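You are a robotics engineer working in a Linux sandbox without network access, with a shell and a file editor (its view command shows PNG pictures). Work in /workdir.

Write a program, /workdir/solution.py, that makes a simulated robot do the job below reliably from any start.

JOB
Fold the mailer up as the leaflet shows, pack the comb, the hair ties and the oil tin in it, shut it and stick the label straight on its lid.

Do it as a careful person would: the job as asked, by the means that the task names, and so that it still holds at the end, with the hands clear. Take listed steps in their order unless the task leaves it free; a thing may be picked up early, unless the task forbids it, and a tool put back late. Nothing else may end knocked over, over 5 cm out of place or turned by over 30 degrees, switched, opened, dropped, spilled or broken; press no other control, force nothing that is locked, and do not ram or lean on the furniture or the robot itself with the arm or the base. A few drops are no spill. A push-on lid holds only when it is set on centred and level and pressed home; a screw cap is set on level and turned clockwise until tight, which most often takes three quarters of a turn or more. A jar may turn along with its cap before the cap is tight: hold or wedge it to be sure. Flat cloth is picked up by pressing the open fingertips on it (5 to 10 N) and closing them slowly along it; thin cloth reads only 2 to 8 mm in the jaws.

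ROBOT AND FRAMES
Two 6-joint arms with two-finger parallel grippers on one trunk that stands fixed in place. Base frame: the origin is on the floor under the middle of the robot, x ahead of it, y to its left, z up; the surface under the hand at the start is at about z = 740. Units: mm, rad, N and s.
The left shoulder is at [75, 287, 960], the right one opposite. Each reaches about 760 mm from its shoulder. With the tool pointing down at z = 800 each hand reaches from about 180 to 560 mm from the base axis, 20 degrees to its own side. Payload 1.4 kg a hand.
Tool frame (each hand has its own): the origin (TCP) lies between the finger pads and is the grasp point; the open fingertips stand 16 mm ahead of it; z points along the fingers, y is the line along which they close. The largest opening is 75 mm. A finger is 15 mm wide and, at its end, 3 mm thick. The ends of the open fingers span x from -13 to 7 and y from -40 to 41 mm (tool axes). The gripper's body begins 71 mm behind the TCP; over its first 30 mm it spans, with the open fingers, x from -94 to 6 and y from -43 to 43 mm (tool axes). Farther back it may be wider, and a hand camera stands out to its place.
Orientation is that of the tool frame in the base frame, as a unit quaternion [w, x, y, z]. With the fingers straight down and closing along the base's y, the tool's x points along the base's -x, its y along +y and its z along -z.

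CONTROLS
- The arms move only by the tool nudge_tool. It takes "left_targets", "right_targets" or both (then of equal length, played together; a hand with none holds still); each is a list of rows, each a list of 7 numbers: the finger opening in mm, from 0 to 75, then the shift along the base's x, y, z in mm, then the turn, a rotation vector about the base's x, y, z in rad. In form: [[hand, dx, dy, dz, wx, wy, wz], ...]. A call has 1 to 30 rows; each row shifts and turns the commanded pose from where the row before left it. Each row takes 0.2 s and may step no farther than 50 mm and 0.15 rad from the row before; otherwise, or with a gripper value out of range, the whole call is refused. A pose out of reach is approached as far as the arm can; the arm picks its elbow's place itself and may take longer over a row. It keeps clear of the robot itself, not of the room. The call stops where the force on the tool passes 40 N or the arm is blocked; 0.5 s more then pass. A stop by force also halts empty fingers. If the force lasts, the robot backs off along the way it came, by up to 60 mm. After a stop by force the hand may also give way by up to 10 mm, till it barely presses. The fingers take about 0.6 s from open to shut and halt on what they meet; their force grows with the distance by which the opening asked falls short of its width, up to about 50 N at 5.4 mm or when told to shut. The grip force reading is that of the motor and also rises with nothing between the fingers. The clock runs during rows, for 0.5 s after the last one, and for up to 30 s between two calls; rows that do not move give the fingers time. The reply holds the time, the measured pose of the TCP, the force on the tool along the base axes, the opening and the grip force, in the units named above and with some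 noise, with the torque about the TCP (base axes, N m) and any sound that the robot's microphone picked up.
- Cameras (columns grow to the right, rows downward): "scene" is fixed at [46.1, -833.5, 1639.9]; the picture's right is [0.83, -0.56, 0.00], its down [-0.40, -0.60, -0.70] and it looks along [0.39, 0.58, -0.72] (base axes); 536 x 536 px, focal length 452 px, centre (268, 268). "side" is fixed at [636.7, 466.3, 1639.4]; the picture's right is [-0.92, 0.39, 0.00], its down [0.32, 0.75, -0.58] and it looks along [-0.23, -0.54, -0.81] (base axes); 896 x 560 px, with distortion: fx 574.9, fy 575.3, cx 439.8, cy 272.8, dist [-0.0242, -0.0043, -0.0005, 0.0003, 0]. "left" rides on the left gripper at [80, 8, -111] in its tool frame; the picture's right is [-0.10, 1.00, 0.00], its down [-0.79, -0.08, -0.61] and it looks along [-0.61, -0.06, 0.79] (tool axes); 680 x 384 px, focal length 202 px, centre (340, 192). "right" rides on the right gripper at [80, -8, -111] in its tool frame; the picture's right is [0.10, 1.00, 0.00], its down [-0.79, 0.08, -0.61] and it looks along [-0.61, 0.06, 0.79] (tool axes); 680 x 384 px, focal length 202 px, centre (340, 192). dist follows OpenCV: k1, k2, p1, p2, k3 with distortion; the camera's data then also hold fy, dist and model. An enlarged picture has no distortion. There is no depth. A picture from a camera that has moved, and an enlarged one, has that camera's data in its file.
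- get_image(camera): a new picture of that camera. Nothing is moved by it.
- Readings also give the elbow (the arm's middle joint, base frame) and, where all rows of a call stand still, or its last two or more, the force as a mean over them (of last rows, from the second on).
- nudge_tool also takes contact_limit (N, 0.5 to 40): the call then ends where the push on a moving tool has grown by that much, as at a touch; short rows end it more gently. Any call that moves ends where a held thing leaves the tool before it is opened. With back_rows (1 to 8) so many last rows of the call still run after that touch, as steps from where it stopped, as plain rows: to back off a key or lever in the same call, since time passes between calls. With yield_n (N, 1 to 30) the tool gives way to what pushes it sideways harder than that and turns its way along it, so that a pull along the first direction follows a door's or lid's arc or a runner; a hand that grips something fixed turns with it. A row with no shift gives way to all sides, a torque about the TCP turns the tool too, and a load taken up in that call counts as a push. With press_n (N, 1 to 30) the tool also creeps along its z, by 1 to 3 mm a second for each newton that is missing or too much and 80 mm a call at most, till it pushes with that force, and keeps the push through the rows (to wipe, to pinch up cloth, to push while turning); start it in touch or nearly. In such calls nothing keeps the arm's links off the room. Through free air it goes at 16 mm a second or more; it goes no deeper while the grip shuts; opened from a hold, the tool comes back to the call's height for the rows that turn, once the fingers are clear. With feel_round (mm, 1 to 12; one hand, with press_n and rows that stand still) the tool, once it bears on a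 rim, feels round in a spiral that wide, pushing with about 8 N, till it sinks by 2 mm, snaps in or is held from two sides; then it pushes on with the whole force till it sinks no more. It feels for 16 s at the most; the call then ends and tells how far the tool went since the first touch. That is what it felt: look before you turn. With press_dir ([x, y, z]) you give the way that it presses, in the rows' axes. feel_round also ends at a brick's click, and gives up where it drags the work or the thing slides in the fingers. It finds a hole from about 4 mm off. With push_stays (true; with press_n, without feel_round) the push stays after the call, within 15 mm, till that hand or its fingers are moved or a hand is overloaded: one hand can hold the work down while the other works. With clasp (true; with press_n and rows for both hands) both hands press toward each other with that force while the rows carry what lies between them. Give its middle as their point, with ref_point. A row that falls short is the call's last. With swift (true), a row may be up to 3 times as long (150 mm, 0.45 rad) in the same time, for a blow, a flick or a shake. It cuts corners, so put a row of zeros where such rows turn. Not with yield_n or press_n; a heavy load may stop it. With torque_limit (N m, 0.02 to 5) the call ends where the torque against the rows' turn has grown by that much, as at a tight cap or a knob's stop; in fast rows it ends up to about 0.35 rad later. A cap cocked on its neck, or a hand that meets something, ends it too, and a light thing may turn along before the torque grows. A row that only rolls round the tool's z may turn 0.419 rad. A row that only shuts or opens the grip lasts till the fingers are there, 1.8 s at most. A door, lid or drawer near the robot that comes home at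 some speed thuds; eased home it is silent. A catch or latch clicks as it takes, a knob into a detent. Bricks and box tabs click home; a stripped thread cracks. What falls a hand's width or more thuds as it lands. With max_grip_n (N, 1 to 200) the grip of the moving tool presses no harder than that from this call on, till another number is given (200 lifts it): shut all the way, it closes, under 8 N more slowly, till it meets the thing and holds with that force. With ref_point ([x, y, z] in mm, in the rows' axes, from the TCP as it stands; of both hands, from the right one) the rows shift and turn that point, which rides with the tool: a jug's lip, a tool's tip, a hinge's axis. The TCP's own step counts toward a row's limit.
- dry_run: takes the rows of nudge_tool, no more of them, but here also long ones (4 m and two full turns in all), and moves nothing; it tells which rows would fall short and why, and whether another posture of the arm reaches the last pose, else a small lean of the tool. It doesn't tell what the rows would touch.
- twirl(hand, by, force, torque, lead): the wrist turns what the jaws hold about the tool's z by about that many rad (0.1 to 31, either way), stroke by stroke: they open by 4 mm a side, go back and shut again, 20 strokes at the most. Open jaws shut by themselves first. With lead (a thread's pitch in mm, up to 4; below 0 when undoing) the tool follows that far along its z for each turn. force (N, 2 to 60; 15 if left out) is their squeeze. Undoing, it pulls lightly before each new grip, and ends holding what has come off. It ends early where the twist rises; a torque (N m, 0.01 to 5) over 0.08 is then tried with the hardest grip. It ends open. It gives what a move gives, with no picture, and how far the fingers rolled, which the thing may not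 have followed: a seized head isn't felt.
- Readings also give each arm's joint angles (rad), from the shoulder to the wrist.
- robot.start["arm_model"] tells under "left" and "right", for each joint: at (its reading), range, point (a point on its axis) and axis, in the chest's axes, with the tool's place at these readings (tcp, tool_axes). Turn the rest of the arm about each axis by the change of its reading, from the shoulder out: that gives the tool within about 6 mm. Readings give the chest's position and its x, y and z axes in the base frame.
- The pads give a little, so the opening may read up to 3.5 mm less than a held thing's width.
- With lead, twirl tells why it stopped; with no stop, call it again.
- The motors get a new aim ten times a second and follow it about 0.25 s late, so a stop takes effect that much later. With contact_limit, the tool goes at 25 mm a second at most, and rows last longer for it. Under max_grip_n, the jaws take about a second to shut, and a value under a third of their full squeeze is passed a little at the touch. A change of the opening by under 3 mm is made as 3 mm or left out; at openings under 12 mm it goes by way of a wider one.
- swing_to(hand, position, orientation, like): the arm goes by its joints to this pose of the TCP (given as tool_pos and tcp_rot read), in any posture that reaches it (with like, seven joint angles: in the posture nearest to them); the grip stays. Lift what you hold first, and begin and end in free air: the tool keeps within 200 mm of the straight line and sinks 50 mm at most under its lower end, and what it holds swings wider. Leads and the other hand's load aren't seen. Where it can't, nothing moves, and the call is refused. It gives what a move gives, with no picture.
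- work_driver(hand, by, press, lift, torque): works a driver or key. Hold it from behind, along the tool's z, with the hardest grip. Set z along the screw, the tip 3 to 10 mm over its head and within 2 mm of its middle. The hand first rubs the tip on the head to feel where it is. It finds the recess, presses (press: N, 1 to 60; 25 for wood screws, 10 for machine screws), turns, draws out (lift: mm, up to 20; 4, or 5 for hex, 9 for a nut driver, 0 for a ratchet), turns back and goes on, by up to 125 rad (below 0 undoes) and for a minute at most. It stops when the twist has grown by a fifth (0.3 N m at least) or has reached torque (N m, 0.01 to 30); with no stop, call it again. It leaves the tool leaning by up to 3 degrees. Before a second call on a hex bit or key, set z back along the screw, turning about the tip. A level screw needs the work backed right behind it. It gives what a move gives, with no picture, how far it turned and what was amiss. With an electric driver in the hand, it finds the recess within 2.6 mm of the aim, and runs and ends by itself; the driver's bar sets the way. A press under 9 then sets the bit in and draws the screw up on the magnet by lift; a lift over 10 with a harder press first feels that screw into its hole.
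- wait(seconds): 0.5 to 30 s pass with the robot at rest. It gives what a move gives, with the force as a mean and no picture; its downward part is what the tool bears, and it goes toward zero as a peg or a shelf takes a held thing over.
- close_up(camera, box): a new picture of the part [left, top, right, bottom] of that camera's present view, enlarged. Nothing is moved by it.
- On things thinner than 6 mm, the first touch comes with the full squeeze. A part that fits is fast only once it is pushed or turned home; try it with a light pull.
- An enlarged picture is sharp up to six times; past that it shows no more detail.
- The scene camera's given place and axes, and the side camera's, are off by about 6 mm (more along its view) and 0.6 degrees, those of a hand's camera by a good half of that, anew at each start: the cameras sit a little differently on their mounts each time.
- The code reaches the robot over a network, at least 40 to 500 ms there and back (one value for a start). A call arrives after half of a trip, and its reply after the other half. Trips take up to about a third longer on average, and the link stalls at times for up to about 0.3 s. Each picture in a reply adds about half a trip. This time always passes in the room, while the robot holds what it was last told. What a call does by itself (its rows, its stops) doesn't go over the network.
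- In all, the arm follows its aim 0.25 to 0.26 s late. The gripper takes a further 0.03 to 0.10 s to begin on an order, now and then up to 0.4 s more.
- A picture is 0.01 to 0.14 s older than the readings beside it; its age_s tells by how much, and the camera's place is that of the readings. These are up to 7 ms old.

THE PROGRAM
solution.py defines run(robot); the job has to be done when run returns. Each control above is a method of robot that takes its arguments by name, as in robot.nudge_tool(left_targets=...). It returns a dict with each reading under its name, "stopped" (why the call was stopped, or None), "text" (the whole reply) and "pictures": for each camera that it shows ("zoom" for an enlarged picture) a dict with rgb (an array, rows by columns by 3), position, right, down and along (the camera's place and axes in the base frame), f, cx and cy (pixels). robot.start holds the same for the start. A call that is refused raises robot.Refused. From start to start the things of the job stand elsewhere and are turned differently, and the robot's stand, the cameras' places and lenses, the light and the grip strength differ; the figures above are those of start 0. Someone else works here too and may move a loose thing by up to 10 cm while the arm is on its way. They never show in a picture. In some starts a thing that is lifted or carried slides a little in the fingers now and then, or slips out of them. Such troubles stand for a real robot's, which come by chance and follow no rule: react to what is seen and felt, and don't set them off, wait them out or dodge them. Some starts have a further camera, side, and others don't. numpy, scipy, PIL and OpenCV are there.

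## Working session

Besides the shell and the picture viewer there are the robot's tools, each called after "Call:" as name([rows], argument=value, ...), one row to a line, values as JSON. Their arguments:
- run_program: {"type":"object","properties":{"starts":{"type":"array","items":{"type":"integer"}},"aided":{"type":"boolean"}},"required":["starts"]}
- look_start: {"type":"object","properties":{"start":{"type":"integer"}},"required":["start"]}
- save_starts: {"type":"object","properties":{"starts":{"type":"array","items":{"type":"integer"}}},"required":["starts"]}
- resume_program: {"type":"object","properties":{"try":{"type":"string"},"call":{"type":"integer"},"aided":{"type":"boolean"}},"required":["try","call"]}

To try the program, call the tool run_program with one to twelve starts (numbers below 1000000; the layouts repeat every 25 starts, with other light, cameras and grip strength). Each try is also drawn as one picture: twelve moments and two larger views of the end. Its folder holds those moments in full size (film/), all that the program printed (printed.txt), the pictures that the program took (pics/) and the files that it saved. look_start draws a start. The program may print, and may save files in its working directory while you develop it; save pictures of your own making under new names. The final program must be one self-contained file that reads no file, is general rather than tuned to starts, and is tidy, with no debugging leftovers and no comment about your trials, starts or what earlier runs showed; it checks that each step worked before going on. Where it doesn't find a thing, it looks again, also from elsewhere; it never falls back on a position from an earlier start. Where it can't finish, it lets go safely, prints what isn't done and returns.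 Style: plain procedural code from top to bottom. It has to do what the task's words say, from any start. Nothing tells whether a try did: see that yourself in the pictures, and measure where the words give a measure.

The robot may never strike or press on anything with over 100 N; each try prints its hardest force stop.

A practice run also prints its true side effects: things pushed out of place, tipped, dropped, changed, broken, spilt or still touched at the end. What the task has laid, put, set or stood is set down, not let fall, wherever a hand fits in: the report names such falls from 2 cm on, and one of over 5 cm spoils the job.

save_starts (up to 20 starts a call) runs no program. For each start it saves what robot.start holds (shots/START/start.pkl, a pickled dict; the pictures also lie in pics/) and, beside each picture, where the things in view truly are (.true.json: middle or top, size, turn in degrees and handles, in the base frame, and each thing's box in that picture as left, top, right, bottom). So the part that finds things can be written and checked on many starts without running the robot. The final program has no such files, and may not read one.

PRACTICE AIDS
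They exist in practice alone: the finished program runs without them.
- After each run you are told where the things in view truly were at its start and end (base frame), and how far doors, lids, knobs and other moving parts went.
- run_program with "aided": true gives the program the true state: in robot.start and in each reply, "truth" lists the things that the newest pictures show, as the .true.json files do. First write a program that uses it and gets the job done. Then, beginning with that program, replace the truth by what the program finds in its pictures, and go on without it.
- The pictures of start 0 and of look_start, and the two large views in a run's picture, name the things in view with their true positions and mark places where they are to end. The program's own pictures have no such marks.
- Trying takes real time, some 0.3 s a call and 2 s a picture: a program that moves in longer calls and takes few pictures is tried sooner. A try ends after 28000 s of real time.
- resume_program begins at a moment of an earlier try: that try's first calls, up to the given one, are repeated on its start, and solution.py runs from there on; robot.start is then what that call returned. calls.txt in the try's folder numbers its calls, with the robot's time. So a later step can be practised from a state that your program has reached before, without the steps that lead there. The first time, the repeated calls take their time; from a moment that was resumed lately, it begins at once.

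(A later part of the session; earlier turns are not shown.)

```bash
cd /workdir && cat dev/j1.py dev/j3.py
```

```text
GOODS={'comb':(560,(0,3),0),'hair ties':(340,(30,-13),5),'oil tin':(440,(-42,-14),6)}
def footprint(name,F):
    """Points that fill a thing's outline on the table."""
    length,breadth,_=SIZES[name]; grid=np.mgrid[-1:1:9j,-1:1:5j].reshape(2,-1).T
    if name=='oil tin': grid=grid/np.maximum(np.linalg.norm(grid,axis=1,keepdims=True),1)
    return pt(F,np.c_[grid*(length,breadth)/2,0*grid[:,0]])[:,:2]
def elbow_room(name,F):
    """How far a thing at F would lie from the other goods and from the mailer."""
    others=[footprint(other,G) for other,G in S['goods'].items() if other!=name]
    card=[pt(M,np.c_[RIM,0*RIM_PANEL][RIM_PANEL==k])[:,:2] for k,M in enumerate(panel_frames(S['B'],S['bends']))]
    return cdist(footprint(name,F),np.vstack(others+card)).min()
def radial(h,F): return heading(F[:3,3]-ARM[h]['pt'][0])
def round_thing(F,tilt,z=7,w=75): return hand(F,(2,0,z),lean(0,tilt),toward(180),w)
def grasp(name,F,tilts):
    """The thing's frame, turned away from the left arm, and the first of these tilts at which that arm can take it; or None."""
    if name=='oil tin': F=station(*F[:2,3],radial('left',F))
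    elif F[:3,0]@toward(radial('left',F))<0: F=F@T(Rz(180))
    return next(((F,tilt) for tilt in tilts if reachable('left',round_thing(F,tilt),round_thing(F,tilt,80))),None)
def holds_thing(name): return abs(width('left')-SIZES[name][1]+1.5)<6
def take_up(name,tilts):
    """Lifts one of the goods a little with the left hand. Gives its frame and the hand's tilt, or None if it is out of reach."""
    for _ in range(8):
        plan=grasp(name,S['goods'][name],tilts)
        if plan is None: return None
        swing(3,left=round_thing(*plan,80)); S['goods'][name]=find(name,plan[0]); closer=grasp(name,S['goods'][name],plan[1:])
        if closer is None or np.any(A(offset(plan[0],closer[0]))>15) or gap(here('left'),round_thing(*plan,80)['G'])[0]>30: continue
        move(12,3,left=[round_thing(*closer,45),round_thing(*closer)]); trim('left')
        if pt(here('left'),TIP)[2]<TABLE+13: grip('left',0,15,6)
        rep('got '+name,'left')
        if holds_thing(name): rise(30,10,'left')
        if holds_thing(name): return closer
        grip('left',75); rise(80,20,'left'); S['goods'][name]=find(name,closer[0])
    raise RuntimeError(f'the {name} will not stay in the hand')
TILTS=(22,10,32,0,40,-15)
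def draw_in(name):
    """Draws a thing that lies too far off nearer: with a fingertip behind it, or else by its near end."""
    F=S['goods'][name]; az=radial('left',F); length,breadth,_=SIZES[name]
    if name=='oil tin': F=station(*F[:2,3],az)
    turn=90*round((az-heading(F[:3,0]))/90); F=F@T(Rz(turn)); half=(breadth if turn%180 else length)/2
    def hook(F,tilt,z=6,out=0): return hand(WORLD,pt(F,(half+18+out,0,z-TABLE)),lean(az,tilt),toward(az+90))
    def nip(F,tilt,z=6,_=0): return round_thing(F@T(None,((15 if name=='oil tin' else 9)-half,0,0)),tilt,z+3,None)
    ways=[(hook,tilt) for tilt in (25,38,45,52,58)]+[(nip,tilt) for tilt in (40,45,48,50) if turn%180==0]
    reach,tilt=next(((reach,tilt) for spare in (12,0) for reach,tilt in ways if reachable('left',reach(F,tilt),reach(F,tilt,60),spare=spare)),(None,None))
    insist(reach,f'the {name} is out of reach')
    def fine(F1): return min(elbow_room(name,between(F,F1,t)) for t in (.3,.6,1))>min(12,elbow_room(name,F)-3)
    ends=[T(None,toward((az+radial('left',F@T(None,(400,0,0))))/2+180+turn)*far)@F for far in (50,80,110,140,170) for turn in (0,-20,20,-40,40)]
    F1=next((F1 for F1 in ends if fine(F1) and grasp(name,T(None,toward(az)*20)@F1,(32,22))),ends[10])
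    swing(3,left=dict(reach(F,tilt,60),w=0 if reach is hook else 75)); S['goods'][name]=find(name,F)
    if offset(F,S['goods'][name])[0]>8: return
    move(8,2,left=[reach(F,tilt,25),reach(F,tilt)]); trim('left',tries=2); grip('left',0,15,4); rep('draw %d'%offset(F,F1)[0],'left')
    move(8,2,left=[reach(between(F,F1,t),tilt,6,-10) for t in (0.3,1)]); rep('drawn','left')
    if reach is nip: grip('left',75,200,2)
    move(12,0,left=[reach(F1,tilt,14),reach(F1,tilt,70)]); S['goods'][name]=find(name,F1)
def parked(name):
    F=S['goods'][name]
    fine=footprint(name,F)[:,1].min()>385 and elbow_room(name,F)>14 and grasp(name,F,TILTS[:1])
    return bool(fine) and abs(F[0,3]-GOODS[name][0])<abs(berth(name,TILTS[0])[0,3]-GOODS[name][0])+45
def berth(name,tilt):
    """A free place for a thing, to the left of the work."""
    places=[station(x,y,yaw) for x in range(315,630,15) for y in (430,455,480) for yaw in (10,35,60)]
    places.sort(key=lambda F:abs(F[0,3]-GOODS[name][0])+2*abs(F[1,3]-450)+heading(F[:3,0]))
    for F in places:
        if footprint(name,F)[:,1].min()>395 and elbow_room(name,F)>24 and grasp(name,F,(tilt,)) and grasp(name,F,TILTS[:1]): return F
    raise RuntimeError(f'there is no room to put the {name} aside')
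def put_aside(name,tilt):
    """Carries the thing in the left hand low over the table to a free place."""
    F1=S['goods'][name]=berth(name,tilt)
    move(20,0,left=round_thing(F1,tilt,37,0))
    if not holds_thing(name): grip('left',75); rise(60,20,'left'); S['goods'][name]=find(name); return
    move(8,2,left=round_thing(F1,tilt,6,0)); rep('set '+name,'left'); grip('left',75,200,2); rise(75,25,'left'); S['goods'][name]=find(name,F1)
def park(name):
    for _ in range(6):
        if parked(name): return
        plan=take_up(name,TILTS)
        if plan: put_aside(name,plan[1])
        else: draw_in(name)
    insist(parked(name),f'the {name} is in the way')
def clear_table():
    """Puts the goods aside, within the left hand's reach."""
    tilts={name:(grasp(name,F,TILTS) or (F,90))[1] for name,F in S['goods'].items()}
    for name in sorted(GOODS,key=lambda name:(tilts[name],-S['goods'][name][1,3])): park(name)
HOLDS=[(s*x,y) for s in (1,-1) for x,y in ((110,20),(110,-20),(195,0),(120,90),(120,-90),(55,180))]+[(0,-90),(0,20),(0,140),(0,215)]
def on_blank(h,B,p,z,push=(0,0,0)): return hand(WORLD,pt(B,(*p,z-TABLE)),lean(90*SIDE[h],15),toward(180+60*SIDE[h]),0,push=push)
def plan_slide(B,B1):
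    """A point on the blank for each hand, by which they can slide it from B to B1; or None."""
    path=[between(B,B1,t) for t in np.linspace(0,1,6)]
    tracks={p:A([pt(F,(*p,0)) for F in path]) for p in HOLDS}
    def strain(h,p): return np.abs(np.linalg.norm((tracks[p]-ARM[h]['pt'][0])[:,:2],axis=1)-370).max()
    flat=[p for p in HOLDS if p[1]>-59 or S['bends'].get('front',0)<5]
    fit={h:[p for p in flat if strain(h,p)<150 and reachable(h,*(on_blank(h,F,p,3) for F in (B,B1)))] for h in HANDS}
    pairs=[(a,b) for a in fit['left'] for b in fit['right'] if (tracks[a]-tracks[b])[:,1].min()>140 and math.dist(a,b)>180]
    return min((dict(zip(HANDS,pair)) for pair in pairs),key=lambda holds:sum(strain(*item) for item in holds.items()),default=None)
def off_feeder(B,B1):
    """Whether the flat blank gets from B to B1 without coming nearer to the feeder than it may."""
    def apart(F): return distance(corners(F,{}),S['blocks'][:1]).min()
    return min(apart(between(B,B1,t)) for t in np.linspace(0.2,1,5))>min(20,apart(B)-2)
def slide(goal):
    """Slides the flat blank to a place under two fingertips, in as many stages as that takes."""
    for _ in range(9):
        B=look(free=HANDS); far,turn=offset(B,goal)
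        if far<10 and turn<4: return
        stages=[T(None,(0,aside,0))@between(B,goal,share) for share in (1,.6,.4,.25,.15) for aside in (0,50)[:1+(share<1)] if share*turn<70]
        B1,holds=next(((B1,holds) for B1 in stages if off_feeder(B,B1) and (holds:=plan_slide(B,B1))),(None,None))
        insist(holds,'the blank cannot be slid into place'); say('slide',B[:2,3],heading(B[:3,0]),B1[:2,3],heading(B1[:3,0]),holds)
        def drawn(h,t):
            F,p=between(B,B1,t),holds[h]
            return on_blank(h,F,p,3,3.5*unit(pt(between(B,B1,t+.05),(*p,0))-pt(between(B,B1,t-.05),(*p,0)))-(0,0,5))
        swing(**{h:on_blank(h,B,holds[h],70) for h in HANDS})
        if offset(B,look())[0]>10: continue
        move(12,2,**{h:[on_blank(h,B,holds[h],6),on_blank(h,B,holds[h],3,(0,0,-5))] for h in HANDS})
        move(8,3,**{h:[drawn(h,t) for t in np.linspace(0,1,6)] for h in HANDS})
        move(15,0,**{h:[on_blank(h,B1,holds[h],4),on_blank(h,B1,holds[h],100)] for h in HANDS}); S['B']=B1; look(reach=18)
    raise RuntimeError('the blank will not slide into place')
def on_table(h,B,points):
    """A place for this hand's work, swung round its arm's foot until the points of the mailer that get pressed on lie well on the table."""
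    foot=T(None,ARM[h]['pt'][0]); places=[foot@T(Rz(turn))@np.linalg.inv(foot)@B for turn in sorted(range(-30,31),key=abs)]
    return max(places,key=lambda F:min(22,*pt(np.linalg.inv(S['edge'])@F,[(x,y,0) for x,y in points])[:,0]))
def bench(h,x,y,yaw,*points):
    """A place for this hand to work on the mailer, which is pressed on at its front wall unless other points are given.
    The places toward the left keep away from a feeder that stands close."""
    return on_table(h,station(x,y+(y>0)*np.clip(S['label'][1,3]+285,0,40),yaw),points or [(-58*SIDE[h],-59)])
def in_mailer(F):
    x,y,_=pt(np.linalg.inv(S['B']),F[:3,3]); return abs(x)<85 and abs(y)<58
def packed(name):
    """Whether the left camera, over the mailer, sees this thing on its floor."""
    length,breadth,height=SIZES[name]; floor=pt(S['B'],np.mgrid[-88:88:2,-58:58:2,height+3:height+4][...,0].transpose(1,2,0))
    shot=snap('left',floor[[0,-1]][:,[0,-1]],20); mask=colour_masks(shot,name)[0]&(shot['arms']==0)
    if name=='oil tin': mask&=~colour_masks(shot,'hair ties')[0]
    share=sample(mask.astype('f4'),project(shot,floor)[0]).sum()*4/length/breadth; say('PACKED',name,share*100)
    return share>0.25
def set_in(name):
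    """Carries the thing in the left hand to the mailer, lifts it over the side and sets it down. Tells whether it is seen to lie there."""
    h='left'; _,(x,y),roll=GOODS[name]; length,breadth,_=SIZES[name]; beside=-128-length/2
    def at(y,z,roll,w=None,push=0,x=x): return dict(hand(S['B'],(x+2,y,z),Rx(-roll)@lean(0,TILTS[0]),toward(180),push=(0,0,-push)),w=w)
    ARM[h]['load']=[(*(TIP+Ry(TILTS[0])@A(k*(length-breadth)/2,0,0)),breadth/2) for k in (-1,1)]
    swing(2,left=at(-15,60,0,x=beside)); ARM[h]['load']=[]; look()
    if width(h)<8: return False
    move(18,1,left=[at(-15,95,0,x=beside),at(-5,92,0),at(-5,75,0),at(y,40,roll)]); move(5,2,left=[at(y,12,roll),at(y,10,roll,push=2)]); rep('set',h)
    grip(h,breadth+7,200,2); move(6,1,left=at(y,32,roll))
    if name=='comb':
        move(8,3,left=at(-26,32,8,0)); move(6,1,left=at(-26,11,8)); move(5,2,left=[at(-16,11,4),at(20,11,-10)]); rep('pushed',h); move(8,0,left=at(5,25,-5))
    move(15,2,left=[at(-5,80,0),at(-5,130,0,75)])
    return packed(name)
def pack():
    """Puts the goods into the mailer, side by side."""
    bring('right',on_table('left',station(415,25,-50),[(0,-45)])); leave_wall('right'); withdraw('right'); look(free=('right',))
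    for name,(_,place,_) in GOODS.items():
        for _ in range(4):
            if in_mailer(S['goods'][name]): break
            if not take_up(name,TILTS[:1]): park(name)
            elif set_in(name): S['goods'][name]=S['B']@T(None,(*place,0)); goods_truth(name)
            else: withdraw('left'); grip('left',75); S['goods'][name]=find(name)
        insist(in_mailer(S['goods'][name]),f'the {name} is not in the mailer')
UP={'front':90,'back':90}
def crease(h,name,p,z,x,top,seconds):
    """Pinches a panel of the upright lid and bends it about its crease. Tells whether it got hold of it."""
    F=mirror(S['B'],SIDE[h]); own=(name[0],SIDE[h]) if name!='flap' else name; rest=S['bends'].get(own,0)
    lid={**UP,'back':S['bends']['back'],'lid':S['bends'].get('lid',0)}
    def pinch(a,w=0,out=0): return hand(F@panel_frame(name,{**lid,name:a}),A(*p,1.5)-unit(z)*out,z,x,w)
    swing(**{h:pinch(rest,44,55)}); move(10,2,**{h:pinch(rest,44)}); got=1.2<grip(h,0,200,2)<6; rep('pinch',h)
    if got:
        lid={**UP,'lid':-1}; move(9,2,**{h:[pinch(a) for a in np.linspace(rest,top,8)[1:]]}); hold(seconds); rep('held',h)
        rest=0.58*top; move(12,1,**{h:[pinch(a) for a in np.linspace(top,rest,4)[1:]]})
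    grip(h,30,200,1); move(14,0,**{h:pinch(rest,30,55)}); rep('off',h)
def flatten_wing(h):
    """Sweeps a half-bent wing round with one finger and squeezes it flat on the lid."""
    F=mirror(S['B'],SIDE[h])
    def finger(a,w,out=0,force=0):
        M=panel_frame(('wing',1),{**UP,'lid':-1,('wing',1):a})
        return hand(F,pt(M,(131,188,-1))+(out,0,0),lean(180,64),toward(0),w,(0,-1,0),M[:3,2]*force)
    first=min(55,S['bends']['wing',SIDE[h]]-3)
    swing(**{h:finger(first,60,45)}); move(10,1,**{h:finger(first,60,8)}); rep('at',h)
    move(6,1,**{h:[finger(a,w,0,force) for a,w,force in ((70,60,1),(90,60,2),(110,58,2.5),(130,50,2.5),(145,38,2))]}); rep('swept',h)
    move(3,3,**{h:finger(162,22,0,1)}); hold(7); rep('flat',h)
    move(8,1,**{h:[finger(150,40),finger(125,54),finger(100,60),finger(85,60,10),finger(85,60,50)]}); rep('off',h)
def fold_wings():
    """Folds both wings of the lid past square, so that they go inside the walls."""
    for h,place in (('left',(365,-60,-85)),('right',(365,70,-90))):
        name='wing',SIDE[h]
        if S['bends'].get(name,0)>86: continue
        bring(OTHER[h],bench(h,*place),14); angle=bend(name,S['bends'].get(name,0),6,h)
        for _ in range(5):
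            if angle<40: crease(h,('wing',1),(125,193),(-.87,-.5,0),(0,-1,0),100,5); angle=bend(name,45,20,h)
            elif angle<92: flatten_wing(h); angle=bend(name,90,16,h)
            else: break
        insist(angle>86,f'the {h} wing will not stay folded'); leave_wall(OTHER[h])
def on_side(F,z,force=0,out=0): return hand(F,(91+out,-14,z),Rx(35)@lean(180,33),toward(-90),push=(0,0,-force))
def pin():
    """Pins the mailer with the right hand on the top of its right side."""
    swing(2,right=on_side(S['B'],110,0,10)); B=look()
    move(8,2,right=on_side(B,76)); move(3,2,right=[on_side(B,70,1),on_side(B,68,22)]); rep('anchor','right')
def tuck_in():
    """Brings the lid down between the left hand's fingers, with the flap bent under, and presses it home."""
    h='left'; F=mirror(look(),-1)
    def span(lid,flap,b,a,over,off,force,down=0):
        bends={**UP,'lid':lid,'flap':flap}; L,M=panel_frame('lid',bends),panel_frame('flap',bends)
        rear,front=pt(L,(5,238.6-a,-over)),pt(M,(5,238.6+b,-off)); y=unit(rear-front)
        return hand(F,front,np.cross(y,(1,0,0))*.8-(.6,0,0),(1,0,0),min(75,np.linalg.norm(rear-front)),-y,M[:3,2]*force-(0,0,down))
    lid,flap=S['bends'].get('lid',0),S['bends']['flap']+2
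    swing(left=shifted(span(lid,flap,38,10,22,8,0),(0,0,40))); move(10,1,left=span(lid,flap,38,10,22,4,0)); rep('at',h)
    for k in ((15,64,38,15,16,0,1.2),(26,80,38,22,12,0,2.8),(34,98,38,28,8,0,4.2),(38,113,38,30,6,0,5)): move(4,2,left=span(max(k[0],lid),max(k[1],flap),*k[2:]))
    rep('bent',h); hold(4)
    for k in ((52,114,38,30,3,0,4.6),(63,114,38,30,0,0,4.6),(72,112,38,30,-2,0,4.4),(76,102,24,30,0,14,0,1),(82,95,22,30,0,30,0,2)):
        move(4,2,left=span(*k)); rep('shut %d %d'%k[:2],h)
        if math.dist(pt(here(h),TIP),pt(aim(h),TIP))>42:
            move(8,1,left=[span(38,100,38,30,8,10,0),span(15,64,38,15,20,10,0)]); return lift_off(*HANDS,by=50)
    move(8,0,right=[on_side(S['B'],70),on_side(S['B'],110,0,30)])
    move(4,2,left=[span(90,90,30,30,0,34,0,3),span(90,90,30,30,0,34,0,12)]); hold(8); rep('home',h); lift_off(h)
def press_lid():
    """Presses a lid that stands ajar home with a fingertip."""
    def tip(lid,up=0,force=0): return hand(S['B'],pt(panel_frame('lid',{**UP,'lid':lid}),(-20,220,-up)),lean(20,25),toward(180),push=(0,0,-force))
    swing(2,left=tip(S['bends']['lid'],40)); move(5,2,left=[tip(S['bends']['lid'],3),tip(91,0,2),tip(91,0,12)]); hold(5); lift_off('left')
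def shut():
    """Folds the flap and shuts the lid with it inside."""
    for _ in range(4):
        if S['bends'].get('lid',0)<30:
            fold_wings(); bring('right',on_table('left',station(393,-30,-55),[(91,-14),(0,-40)])); leave_wall('right')
        if S['bends'].get('lid',0)>66: press_lid()
        else:
            pin()
            for _ in range(3):
                if bend('flap',S['bends'].get('flap',0),15,'left')>40: break
                crease('left','flap',(55,274),(-.57,-.82,0),(1,-1,0),88,6); S['bends']['flap']=45
            insist(S['bends']['flap']>35,'the flap will not stay folded'); tuck_in()
        withdraw(*HANDS); S['bends'].update({'flap':90,('wing',1):94,('wing',-1):94})
        if bend('lid',90,36,*HANDS)>87: return
        if S['bends']['lid']<66: look({'flap':(90,16),('wing',1):(90,12),('wing',-1):(90,12)},HANDS)
    raise RuntimeError('the lid will not stay shut')
```

```bash
cd /workdir && sed -n 240,275p runs/093_start524/out.txt | cut -c1-400; cat runs/093_start524/printed.txt; cat tools/final.py
```

```text
775/1276 home l [-11 -54  45] e [-6  5 -7] F [ 3 -1 11] w 72.3 o [ 0 -3 -4] B [ 2 -1  0] fw=89 llw=94 lid=91 rlw=94 tf=88
783/1289 LOOK73 scrilesi r8 n573 s0.81 b1.0 mv [-1 -2  0] err [-2  0  0] lid 90(0)/91
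783/1289 MARK laying the label cpu 53 23:22:50
787/1289 FOUND label [ 547.3 -288.8] -90 mis 1.6 err [-3 -3 -1] pic 378
787/1289 peel (50, 57)
788/1295 RESYNC 8.8
793/1302 pinch label r [279 -26  81] e [1 3 6] F [-3  1  4] w 0.0 o [-2 -3 -1] B [2 0 0] fw=89 lid=91 rlw=94 tf=88
804/1311 LOOK74 scrilesi r8 n885 s0.80 b0.9 mv [0 0 0] err [-3  0  0] 
811/1319 SEELABEL [[9.0, 5.8, -3.2, 1.8], [9.2, 6.0, -3.2, 1.8]]
811/1319 LABEL seen [22  0 -4] 39 [815.0, 867.0] bw=91 fw=89 llw=94 lid=91 rlw=94 tf=88
811/1319 EDGES {'scene': [0.19, -6.61], 'right': [0.05, -6.09], 'left': [0.25, -3.19], 'side': [0.2, -6.66]}
812/1319 ROLL 16.327717 6.5
818/1324 SEELABEL [[2.8, 0.4, 0.3, 1.0], [2.9, 0.3, 0.2, 1.0]]
818/1324 LABEL seen [17  3  0] 38 [813.0, 863.0] bw=91 fw=89 llw=94 lid=91 tf=88
818/1324 EDGES {'scene': [0.16, 0.3], 'right': [0.05, -3.73], 'left': [0.26, -0.73], 'side': [0.18, 0.35]}
819/1324 ROLL 16.3241 0.2
820/1327 LABEL laid [19  2  0] 30 [807.0, 848.0] bw=91 fw=89 llw=94 lid=91 rlw=94 tf=88
821/1329 RESYNC 9.9
825/1335 LABEL pressed [19  1 -1] 38 [807.0, 846.0] bw=91 fw=89 llw=94 lid=91 rlw=94 tf=89
827/1339 LABEL out [19 -4 -1] 2 [804.0, 808.0] bw=91 fw=89 lid=91 rlw=94 tf=88
831/1348 FAILED lay_label the controller broke the call off; the robot may have moved ['lay_label', 'withdraw', 'swing', 'play', 'call', '_answer']
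839/1365 RESYNC 12.0
845/1367 LOOK75 scrilesi r30 n590 s0.79 b1.1 mv [0 0 0] err [-2  0  0] 
867/1376 FOUND label [390.8 -35. ] -60 mis 3.6 err [-17   4  -4] pic 420
867/1376 peel (50, 57)
867/1376 FAILED lay_label the controller broke the call off; the robot may have moved ['lay_label', 'peel', 'swing', 'play', 'call', '_answer']
875/1397 RESYNC 42.6
Stopped: the controller broke the call off; the robot may have moved. Not done: laying the label, pressing the label down.
"""Builds the tidy solution.py from dev/."""
import ast,io,re,sys,tokenize,collections
sys.path.insert(0,'/workdir/tools'); from docs import *
W=118
DEBUG=set('rep rp say mark note saw tie_truth goods_truth label_truth saw_label failed'.split())
class Strip(ast.NodeTransformer):
    def visit_Expr(s,n):
        return None if isinstance(n.value,ast.Call) and getattr(n.value.func,'id','') in DEBUG else s.generic_visit(n)
    def visit_Call(s,n):
        s.generic_visit(n); return n.args[1] if getattr(n.func,'id','')=='found' else n
    def visit_Name(s,n): n.id=RENAME.get(n.id,n.id); return n
    def visit_alias(s,n):
        if n.asname in RENAME: n.asname=None
        return n
def toks(s):
    out=[]; d=0
    for t in tokenize.generate_tokens(io.StringIO(s).readline):
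        if t.type in (tokenize.NEWLINE,tokenize.NL,tokenize.ENDMARKER): continue
        if t.type==tokenize.FSTRING_START: d+=100
        if t.type==tokenize.OP and t.string in ')]}': d-=1
        out.append((t.string,t.start[1],t.end[1],d,t.type))
        if t.type==tokenize.OP and t.string in '([{': d+=1
        if t.type==tokenize.FSTRING_END: d-=100
    return out
def cuts(s):
    """The places at which an expression list is best broken, and whether pieces may share lines."""
    T=toks(s); top=[(i,t) for i,t in enumerate(T) if t[3]==0]; words=[t[0] for _,t in top]
    if 'for' in words:
        k=words.index('for'); return [t[1] for _,t in top[k:] if t[0] in ('for','if')],'for'
    lam=False; commas=[]
    for _,t in top:
        if t[0]=='lambda': lam=True
        if t[0]==':': lam=False
        if t[0]==',' and not lam and t[2]<len(s): commas.append(t[2])
    if commas: return commas,','
    for ops in (('if','else'),('or',),('and',),('<','>','<=','>=','=='),('+','-'),('|','&'),('*','/','@')):
        c=[t[1] for i,t in top if t[0] in ops and i and s[t[1]-1]==' ' and s[t[2]]==' ']
        if c: return c,ops[0]
    return [],None
def body(s,ind):
    if len(s)+ind<=W: return [' '*ind+s]
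    c,kind=cuts(s)
    if not c: return bracket(s,ind)
    parts=[s[a:b].strip() for a,b in zip([0]+c,c+[len(s)])]; lines=[]; join=False
    fill=kind!='for' and (kind!=',' or max(map(len,parts))<42)
    for p in parts:
        if join and fill and len(lines[-1])+1+len(p)<=W: lines[-1]+=' '+p; continue
        tail=',' if p.endswith(',') else ''
        new=[' '*ind+p] if len(p)+ind<=W else body(p[:len(p)-len(tail)],ind+0) if kind!='for' or p is parts[0] else bracket(p,ind)
        if len(p)+ind>W: new[-1]+=tail
        lines+=new; join=len(new)==1
    return lines
def bracket(s,ind,strict=False):
    T=toks(s); pairs=[]
    for t in T:
        if t[3]==0 and t[4]==tokenize.OP and t[0] in '([{': a=t[2]
        if t[3]==0 and t[4]==tokenize.OP and t[0] in ')]}' and t[1]>a: pairs.append((a,t[1]))
    pairs=[(a,b) for a,b in pairs if a+ind<=W and len(s)-b+ind<=W]
    if strict: pairs=[(a,b) for a,b in pairs if b-a>45 and len(s)-b<25]
    if not pairs: return None if strict else [' '*ind+s]
    a,b=max(pairs,key=lambda p:p[1]-p[0]); inner=body(s[a:b],ind+4)
    if s[a:b][0] in '([{' and inner[0].strip() in '([{' and inner[-1].strip() in ')]}':
        return [' '*ind+s[:a]+inner[0].strip()]+[l[4:] for l in inner[1:-1]]+[' '*ind+inner[-1].strip()+s[b:]]
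    return [' '*ind+s[:a]]+inner+[' '*ind+s[b:]]
def line(s,ind):
    if len(s)+ind<=W: return [' '*ind+s]
    T=toks(s); eq=[t for t in T if t[3]==0 and t[0] in ('=','+=')]
    if T[0][0] in ('return','if','elif','while'): a=T[0][2]+1
    elif T[0][0]=='for': a=next(t for t in T if t[3]==0 and t[0]=='in')[2]+1
    elif eq and T[0][0]!='def': a=eq[-1][2]+1
    else: return bracket(s,ind)
    b=len(s)-(T[0][0] in ('if','elif','while','for'))
    if cuts(s[a:b])[1] not in ('if','or','and',','):
        r=bracket(s,ind,True)
        if r: return r
    return [' '*ind+s[:a]+'(']+body(s[a:b],ind+4)+[' '*ind+')'+s[b:]]
def docstring(text,ind):
    import textwrap
    text=' '.join(text.split())
    if len(text)+ind+6<=W: return [' '*ind+'"""'+text+'"""']
    L=textwrap.wrap('"""'+text,min(W-ind,len(text)-12)); return [' '*ind+l for l in L]+[' '*ind+'"""']
def simple(n):
    s=ast.unparse(n)
    if isinstance(n,(ast.Assign,ast.Return)) and isinstance(n.value,ast.Tuple) and len(n.value.elts)>1 and not(isinstance(n,ast.Assign) and isinstance(n.targets[0],ast.Name) and n.targets[0].id.isupper() and len(n.targets[0].id)>2):
        v=ast.unparse(n.value); s=s[:-len(v)]+v[1:-1]
    return s
def plain(s):
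    """Drops the doubled brackets round a lone generator and those that unparse puts round operands of and / or."""
    for _ in range(3):
        T=toks(s); stack=[]; drop=None
        for i,t in enumerate(T):
            if t[4]==tokenize.OP and t[0] in '([{': stack.append(i)
            elif t[4]==tokenize.OP and t[0] in ')]}':
                j=stack.pop()
                if t[0]==')' and j and (i+1<len(T) and T[j-1][0]=='(' and T[i+1][0]==')' or T[j-1][0] in ('and','or') and ' and ' not in s[T[j][2]:t[1]]):
                    new=s[:T[j][1]]+s[T[j][2]:t[1]]+s[t[2]:]
                    def dump(x): return ast.dump(ast.parse(re.sub('^elif','if',x)+(' pass' if x.endswith(':') else '')))
                    try:
                        if dump(new)==dump(s): drop=new; break
                    except SyntaxError: pass
        if not drop: break
        s=drop
    return s
def block(stmts,ind,doc=False):
    out=[]; assert stmts
    for i,n in enumerate(stmts):
        L=lambda s:line(plain(s),ind)
        if doc and i==0 and isinstance(n,ast.Expr) and isinstance(n.value,ast.Constant): out+=docstring(n.value.value,ind)
        elif isinstance(n,ast.FunctionDef):
            if ind and out and out[-1]: out.append('')
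            out+=L(f'def {n.name}({ast.unparse(n.args)}):')+block(n.body,ind+4,True)+['']*bool(ind)
        elif isinstance(n,ast.If):
            word='if'
            while True:
                out+=L(f'{word} {ast.unparse(n.test)}:')+block(n.body,ind+4)
                if len(n.orelse)==1 and isinstance(n.orelse[0],ast.If): n=n.orelse[0]; word='elif'
                else: break
            if n.orelse: out+=[' '*ind+'else:']+block(n.orelse,ind+4)
        elif isinstance(n,(ast.For,ast.While)):
            head=ast.unparse(type(n)(**{**{f:getattr(n,f) for f in n._fields},'body':[ast.Pass()],'orelse':[]},lineno=0)).split('\n')[0]
            out+=L(head)+block(n.body,ind+4); assert not n.orelse
        elif isinstance(n,ast.Try):
            out+=[' '*ind+'try:']+block(n.body,ind+4); assert not n.orelse and not n.finalbody
            for h in n.handlers: out+=[' '*ind+f'except {ast.unparse(h.type)}'+(f' as {h.name}' if h.name else '')+':']+block(h.body,ind+4)
        else: out+=L(simple(n))
    return out
def split_pairs(tree):
    """a, b = x, y becomes two statements where that is the same and the line is long."""
    for node in ast.walk(tree):
        for field in ('body','orelse'):
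            stmts=getattr(node,field,None)
            if not isinstance(stmts,list): continue
            new=[]
            for n in stmts:
                if isinstance(n,ast.Assign) and len(n.targets)==1 and isinstance(n.targets[0],ast.Tuple) and isinstance(n.value,ast.Tuple) and len(ast.unparse(n))>80 and all(isinstance(t,ast.Name) for t in n.targets[0].elts) and len(n.value.elts)==len(n.targets[0].elts) and not any(isinstance(v,ast.Starred) for v in n.value.elts):
                    names={t.id for t in n.targets[0].elts}
                    if not names&{m.id for m in ast.walk(n.value) if isinstance(m,ast.Name)}:
                        new+=[ast.Assign([t],v,lineno=0) for t,v in zip(n.targets[0].elts,n.value.elts)]; continue
                new.append(n)
            setattr(node,field,new)
text=['"""'+HEAD+'"""']; whole=[]
for m,title in SECTIONS.items():
    src=open(f'/workdir/dev/{m}.py').read()
    src=''.join(l.replace('#final ','') for l in src.splitlines(True) if '#dbg' not in l).replace("A=lambda *v: np","def A(*v): return np")
    tree=ast.parse(src); notes={}
    for n in tree.body:
        if isinstance(n,ast.FunctionDef):
            if not ast.get_docstring(n): n.body.insert(0,ast.Expr(ast.Constant(DOC[n.name])))
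            n.name=RENAME.get(n.name,n.name)
        elif isinstance(n,ast.Assign): notes[id(n)]=NOTE.get(ast.unparse(n.targets[0]))
    tree=Strip().visit(tree); split_pairs(tree); whole+=tree.body; last='import'; headed=False
    for n in tree.body:
        if isinstance(n,(ast.Import,ast.ImportFrom)): text+=['']*(ast.unparse(n) in ('import math','import cv2'))+[ast.unparse(n)]; continue
        if not headed: text+=['','','# '+'-'*(W-2),'# '+title,'# '+'-'*(W-2)]; headed=True; last='head'
        kind='def' if isinstance(n,ast.FunctionDef) else 'const'; note=notes.get(id(n))
        text+=['']*(1 if last=='head' else 2 if 'def' in (kind,last) else bool(note))
        if note:
            import textwrap; text+=['# '+l for l in textwrap.wrap(note,W-2)]
        text+=block([n],0); last=kind
out='\n'.join(text)+'\n'
def norm(stmts):
    for s in stmts:
        for n in ast.walk(s):
            if isinstance(n,ast.FunctionDef) and ast.get_docstring(n): n.body[0].value.value=' '.join(n.body[0].value.value.split())
    return [ast.dump(s) for s in stmts]
new=ast.parse(out); assert norm(new.body[1:])==norm(whole),[a[:200] for a,b in zip(norm(new.body[1:]),norm(whole)) if a!=b]
import builtins,dis
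def globs(c): return {i.argval for i in dis.get_instructions(c) if i.opname in ('LOAD_GLOBAL','LOAD_NAME')}|{n for k in c.co_consts if hasattr(k,'co_code') for n in globs(k)}
top=compile(out,'s','exec'); have={i.argval for i in dis.get_instructions(top) if i.opname=='STORE_NAME'}
print('undefined',globs(top)-have-set(dir(builtins)),'unused',have-globs(top)-{'run'})
for g in ast.walk(new):
    if isinstance(g,ast.FunctionDef):
        ld={n.id for n in ast.walk(g) if isinstance(n,ast.Name) and isinstance(n.ctx,ast.Load)}
        mine={n.id for n in ast.walk(g) if isinstance(n,ast.Name) and isinstance(n.ctx,ast.Store)}|{a.arg for a in g.args.args}
        if mine-ld-{'_'}: print('unused in',g.name,mine-ld-{'_'})
        if mine&set(RENAME.values()): print('CLASH',g.name,mine&set(RENAME.values()))
print(len(text),'lines; too long:',[i+1 for i,l in enumerate(out.split('\n')) if len(l)>W+2])
open(sys.argv[1] if sys.argv[1:] else '/workdir/solution.py','w').write(out)
```

View /workdir/runs/093_start524/film.png

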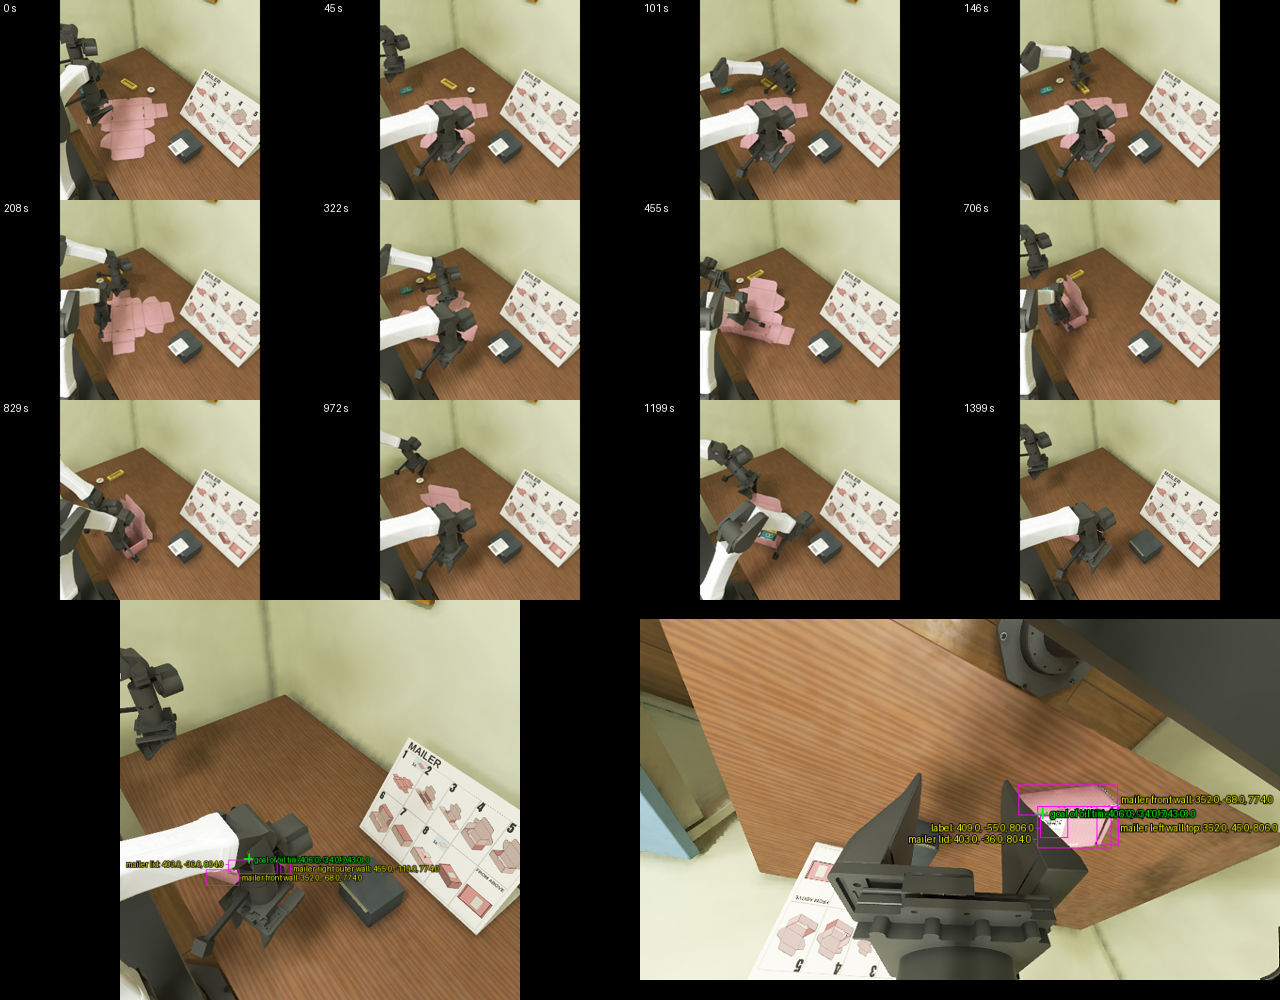

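```bash
cd /workdir && python3 tools/log.py 093_start519 'packing' 'laying the label' | cut -c1-200 | grep -v "^.*LOOK.*zzz" | head -120
```

```text
== 093_start519
573/933 MARK packing cpu 35 23:12:17
578/936 LOOK55 scrilesi r8 n876 s0.83 b0.8 mv [0 0 0] err [0 -1 0] top+ 90(0)/81 inner+ 90(0)/98
580/941 wall r [59 -61 41] e [1 -1 -1] F [1 -1 5] w 2.5 o [1 0 -2] B [1 1 0] bw=89 fw=89 riw=98 rwt=81
582/947 dragged r [57 -64 41] e [-1 -4 -1] F [2 1 4] w 2.5 o [1 0 -1] B [1 -4 0] bw=89 fw=89 riw=98 rwt=81
590/957 LOOK56 scrilesi r8 n861 s0.77 b0.9 mv [0 -4 0] err [-1 -1 0] 
595/962 FOUND comb [552.2 454.4] 10 mis 0.4 err [3 0 0] pic 294
601/975 got comb l [-232 406 18] e [10 20 11] F [-1 -1 0] w 38.5 o [-1 -4 0] B [1 1 0] fw=89 riw=98 rwt=81
610/994 set l [3 1 15] e [1 -2 5] F [-2 -1 12] w 38.5 o [-1 -5 0] B [1 1 0] bw=89 fw=89 riw=98
615/1004 pushed l [2 16 6] e [0 -4 -5] F [2 0 -1] w 0.0 o [-2 -5 -1] B [0 5 0] bw=89 fw=89 riw=98
618/1008 PACKED comb 57.65586
618/1008 IN comb [-21 34 4] 751.0 0
620/1018 RESYNC 8.0
626/1020 FOUND hair ties [343.8 455.7] 10 mis 1.1 err [-3 -1 -180] pic 303
628/1027 got hair ties l [-376 225 7] e [0 -1 0] F [1 0 3] w 47.0 o [-2 -6 0] B [0 5 0] fw=89 rwt=81
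634/1036 LOOK58 scrilesi r8 n594 s0.88 b0.9 mv [0 5 0] err [0 0 0] 
636/1044 set l [31 -15 10] e [-1 -2 0] F [-1 -1 6] w 47.0 o [-2 -6 -1] B [0 0 0] bw=89 fw=89 riw=98 rwt=81
640/1049 PACKED hair ties 89.33507
640/1049 IN hair ties [29 -15 -180] 751.0 0
645/1056 FOUND oil tin [430.1 454.4] 32 mis 0.8 err [2 -1 19] pic 312
647/1066 got oil tin l [-321 286 5] e [0 -1 -2] F [0 0 1] w 0.0 o [-2 -6 -1] B [1 1 1] fw=89 rwt=81
653/1070 FOUND oil tin [512. 483.7] 109 mis 0.5 err [2 -1 96] pic 316
658/1074 FOUND oil tin [511.9 483.6] 54 mis 1.4 err [2 -1 41] pic 320
661/1083 got oil tin l [-290 369 6] e [1 0 -1] F [0 3 0] w 51.5 o [-2 -6 0] B [1 1 1] fw=89 riw=98 rwt=81
662/1084 STOPPED stopped in row 3 (left hand): the held thing left the tool; the commanded pose is now the 
669/1090 FOUND oil tin [512.2 485.2] 54 mis 1.1 err [2 -2 39] pic 324
674/1093 FOUND oil tin [512.4 485.1] 54 mis 1.3 err [2 -2 39] pic 328
677/1102 got oil tin l [-292 370 6] e [0 -1 -1] F [1 2 0] w 51.2 o [1 3 1] B [1 1 1] fw=89 riw=98 rwt=81
679/1110 STOPPED stopped in row 24 (left hand): the held thing left the tool; the commanded pose is now the
679/1110 TEXT ['heard: thud']
690/1122 FOUND oil tin [307.3 192.4] 109 mis 3.3 err [1 0 130] pic 336
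695/1128 FOUND oil tin [305.1 188.3] 111 mis 1.2 err [0 -4 131] pic 340
698/1134 STOPPED stopped in row 3 (left hand): the arm was blocked; the commanded pose is now the measured 
698/1134 TEXT ["left hand out of reach, approached as far as the arm can: row 2 (row 2: the arm would meet the robot's body; short by 15.0 mm and 0.052 rad)"]
701/1138 got oil tin l [-193 25 15] e [2 5 8] F [1 0 1] w 75.0 o [0 0 0] B [72 -24 9] bw=90 fw=89
707/1142 FOUND oil tin [305.9 193.1] 61 mis 1.9 err [0 0 81] pic 344
708/1145 RESYNC 30.9
714/1148 FOUND oil tin [305.6 193.6] 60 mis 1.7 err [-1 1 81] pic 348
716/1155 got oil tin l [-199 23 8] e [0 -1 1] F [0 -1 5] w 51.2 o [1 1 1] B [73 -25 9] bw=90 fw=89
719/1162 set oil tin l [-319 288 10] e [-3 -4 4] F [-1 0 5] w 51.2 o [1 1 1] B [73 -25 9] fw=89 riw=98 rwt=81
725/1164 FOUND oil tin [429.4 454. ] 32 mis 0.8 err [2 -1 19] pic 352
730/1168 FOUND oil tin [429.5 454. ] 32 mis 0.7 err [2 -1 19] pic 356
732/1176 got oil tin l [-320 286 5] e [-1 -1 -2] F [0 -1 4] w 51.2 o [1 2 1] B [73 -25 9] fw=89 riw=98 rwt=81
738/1184 LOOK60 scrilesi r8 n13 s0.02 b1.8 mv [16 0 -5] err [-52 33 -14] 
742/1184 LOOK61 scrilesi r55 n643 s0.90 b0.9 mv [73 -26 9] err [0 -1 0] 
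744/1193 set l [-43 -15 7] e [-3 -1 -3] F [-2 1 4] w 51.2 o [2 2 1] B [0 1 0] bw=90 fw=89 riw=98
748/1199 PACKED oil tin 79.75641
748/1199 IN oil tin [-43 -16 -10] 752.0 0
748/1199 MARK the wings cpu 45 23:17:40
749/1206 IK short right 8.1 [451.8 -135.6 856.8] [18.8 41.3 75.1 73.2 69.8 -116.3]
754/1210 LOOK62 scrilesi r8 n775 s0.81 b0.9 mv [-2 1 1] err [0 0 -1] top+ 90(0)/81 inner+ 90(0)/98
754/1210 IK short right 11.2 [452.8 -133.6 841.8] [19.1 42.7 76.1 71. 69.9 -116.3]
754/1210 IK short right 11.1 [452.8 -133.6 796.8] [19.1 46.2 80.6 62.9 69.9 -116.3]
756/1215 wall r [57 -62 40] e [-1 1 -2] F [0 -1 4] w 2.5 o [0 0 -1] B [3 2 -2] bw=90 fw=89 riw=98 rwt=81
756/1215 IK short right 11.1 [452.8 -133.6 801.8] [19.1 45.8 80.2 63.8 69.9 -116.3]
758/1222 dragged r [62 -67 40] e [4 -6 -2] F [1 0 16] w 2.5 o [0 0 -1] B [1 -4 0] bw=90 fw=89 riw=98 rwt=81
762/1222 LOOK63 scrilesi r8 n751 s0.85 b0.8 mv [2 -5 0] err [1 -1 0] top+ 90(0)/81 inner+ 90(0)/98 wing- 1(0)
765/1230 pinch l [-124 57 133] e [1 -2 -3] F [0 -1 1] w 2.0 o [4 -6 -2] B [-1 1 0] fw=89 riw=98 rwt=81
767/1242 held l [-80 23 135] e [1 0 -1] F [-3 0 -1] w 2.0 o [4 -6 -2] B [1 2 0] fw=90 llw=100 lid=-2 riw=98 rwt=81
770/1247 off l [-129 -9 169] e [3 2 5] F [0 2 -1] w 30.0 o [12 -14 -17] B [-1 -6 -1] bw=89 fw=90 llw=58 riw=98 rwt=81
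774/1247 LOOK64 scrilesi r8 n592 s0.84 b0.8 mv [-1 -7 -1] err [0 -1 0] top+ 90(0)/81 inner+ 90(0)/98 wing- 58(0)/58
776/1255 at l [-120 53 130] e [2 -3 -1] F [0 1 1] w 60.0 o [12 -14 -17] B [0 1 1] fw=90 llw=58 riw=98 rwt=81
777/1258 swept l [-54 59 133] e [-1 7 2] F [-3 -3 1] w 38.5 o [12 -14 -17] B [1 2 0] fw=90 llw=140 lid=-6 riw=98 rwt=81
779/1268 flat l [-50 63 133] e [-4 8 2] F [-5 -3 0] w 23.2 o [13 -14 -17] B [3 4 -2] fw=90 llw=155 lid=-4 riw=98 rwt=81
780/1272 off l [-142 50 133] e [2 4 2] F [2 1 -2] w 58.2 o [13 -14 -17] B [3 3 -1] fw=90 llw=92 riw=98 rwt=81
784/1272 LOOK65 scrilesi r8 n590 s0.88 b0.8 mv [3 2 -2] err [0 -1 -1] top+ 90(0)/81 inner+ 90(0)/98 wing- 92(1)/92
796/1294 wall l [-58 -61 40] e [0 0 -2] F [0 0 4] w 2.5 o [1 0 3] B [0 2 0] bw=89 fw=90 llw=91 lid=-2
798/1300 dragged l [-60 -66 39] e [-2 -5 -3] F [1 -1 16] w 2.5 o [1 1 3] B [0 -6 1] bw=89 fw=89 llw=91 lid=-2
802/1300 LOOK67 scrilesi r8 n699 s0.85 b0.9 mv [-1 -6 0] err [0 0 -1] wing+ 1(1)
805/1308 pinch r [124 62 135] e [-1 0 -1] F [0 1 3] w 2.0 o [-2 -5 -3] B [0 0 1] fw=89 llw=91 rwt=81
807/1320 held r [80 23 137] e [-1 0 1] F [3 0 1] w 2.0 o [-2 -5 -3] B [0 1 1] fw=89 riw=98 rlw=100 rwt=81
810/1326 off r [130 -10 168] e [-3 2 4] F [0 2 -1] w 30.0 o [-2 -5 -3] B [0 1 1] bw=90 fw=89 llw=91 rlw=57 rwt=81
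814/1326 LOOK68 scrilesi r8 n704 s0.84 b0.8 mv [0 0 0] err [0 -1 -1] top+ 90(0)/81 wing+ 57(0)/57
816/1334 at r [122 54 131] e [-1 -2 0] F [0 1 2] w 60.0 o [-2 -5 -3] B [0 1 1] fw=89 llw=91 rlw=57 rwt=81
817/1338 swept r [53 56 132] e [0 4 1] F [2 -4 0] w 38.2 o [-2 -5 -3] B [0 1 1] fw=89 lid=-5 rlw=141 rwt=81
819/1348 flat r [46 59 131] e [0 4 0] F [3 -2 1] w 20.2 o [-2 -5 -2] B [0 1 1] fw=89 lid=-3 rlw=161 rwt=81
820/1352 off r [144 46 130] e [0 -1 -2] F [-2 -1 -2] w 58.5 o [-2 -4 -2] B [0 1 1] fw=89 llw=91 rlw=95 rwt=81
824/1352 LOOK69 scrilesi r8 n574 s0.83 b0.9 mv [0 1 0] err [0 0 0] top+ 90(0)/81 wing+ 94(1)/95
827/1357 MARK shutting the lid cpu 51 23:23:03
833/1368 LOOK70 scrilesi r8 n977 s0.84 b0.8 mv [0 0 0] err [0 0 -1] top+ 90(0)/81 inner+ 90(0)/98
835/1373 wall r [58 -62 40] e [0 -1 -2] F [2 0 5] w 2.5 o [2 0 1] B [0 0 0] bw=89 fw=89 lid=-3 riw=98 rlw=95 rwt=81
837/1379 dragged r [59 -65 41] e [1 -5 -1] F [0 0 2] w 2.5 o [2 -1 1] B [1 -5 0] bw=89 fw=89 lid=-3 riw=98 rlw=95 rwt=81
845/1388 LOOK71 scrilesi r8 n810 s0.79 b0.8 mv [0 -6 0] err [-1 -1 0] top+ 90(0)/81 inner+ 90(0)/98
847/1394 anchor r [92 -19 62] e [1 -5 -6] F [1 0 24] w 0.0 o [2 0 2] B [1 0 1] bw=89 fw=89 lid=-3 rlw=95
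851/1394 LOOK72 scrilesi r8 n854 s0.82 b0.8 mv [1 -1 0] err [-1 -1 -1] flap 2(1)/1
854/1402 pinch l [-55 66 215] e [0 -1 -1] F [-3 0 3] w 2.0 o [0 -5 -6] B [1 1 1] fw=89 llw=91 lid=-2 rlw=95
856/1415 held l [-58 22 183] e [-3 -4 0] F [-1 -1 3] w 2.0 o [-1 -5 -7] B [1 1 1] fw=89 llw=91 lid=3 rlw=95 tf=84
859/1420 off l [-83 -3 234] e [4 -3 1] F [0 0 -1] w 30.0 o [-1 -5 -8] B [1 2 0] fw=89 llw=91 rlw=95 tf=48
863/1420 LOOK73 scrilesi r8 n756 s0.85 b0.8 mv [1 1 -1] err [0 0 0] flap 48(1)/48
869/1430 at l [-4 55 191] e [1 -3 1] F [3 3 1] w 62.0 o [-1 -5 -7] B [0 1 0] fw=90 llw=91 rlw=95 tf=48
873/1443 bent l [-7 8 133] e [-2 17 2] F [0 -1 5] w 46.2 o [-1 -5 -8] B [0 1 0] fw=90 llw=91 lid=22 rlw=95 tf=128
875/1451 shut 52 114 l [-7 -1 121] e [-2 23 10] F [-1 0 4] w 41.2 o [-1 -5 -8] B [0 1 0] llw=91 lid=32 rlw=95 tf=136
876/1454 shut 63 114 l [-7 -10 108] e [-2 21 14] F [1 -1 4] w 39.8 o [-1 -5 -8] B [0 1 0] fw=90 llw=91 lid=44 rlw=95 tf=137
877/1456 STOPPED stopped in row 7 (left hand): the held thing left the tool; the commanded pose is now the 
878/1458 shut 72 112 l [-6 -16 95] e [-1 19 17] F [2 -1 5] w 38.0 o [1 -4 -7] B [0 1 0] fw=90 llw=91 lid=54 rlw=95 tf=138
879/1462 shut 76 102 l [-4 -37 86] e [1 8 6] F [-2 1 1] w 50.0 o [1 -5 -7] B [0 1 0] fw=90 llw=91 lid=69 rlw=97 tf=104
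880/1464 shut 82 95 l [-3 -49 75] e [2 7 4] F [1 0 5] w 65.0 o [1 -4 -7] B [0 1 0] fw=90 llw=91 lid=77 rlw=101 tf=100
883/1479 home l [-9 -53 48] e [-4 6 -4] F [3 0 11] w 72.5 o [3 -1 -3] B [0 1 0] fw=89 llw=91 lid=89 rlw=95 tf=91
891/1491 LOOK75 scrilesi r8 n872 s0.88 b0.9 mv [-1 -1 0] err [0 -1 0] lid 85(0)/85
901/1514 LOOK76 scrilesi r8 n958 s0.86 b0.9 mv [0 0 0] err [0 -1 0] lid 86(0)/86
911/1537 LOOK77 scrilesi r8 n953 s0.86 b0.9 mv [0 0 0] err [0 -1 0] lid 86(0)/86
918/1561 RESYNC 8.0
924/1563 LOOK78 scrilesi r8 n984 s0.85 b0.9 mv [0 0 0] err [0 -1 0] lid 90(0)/91
```

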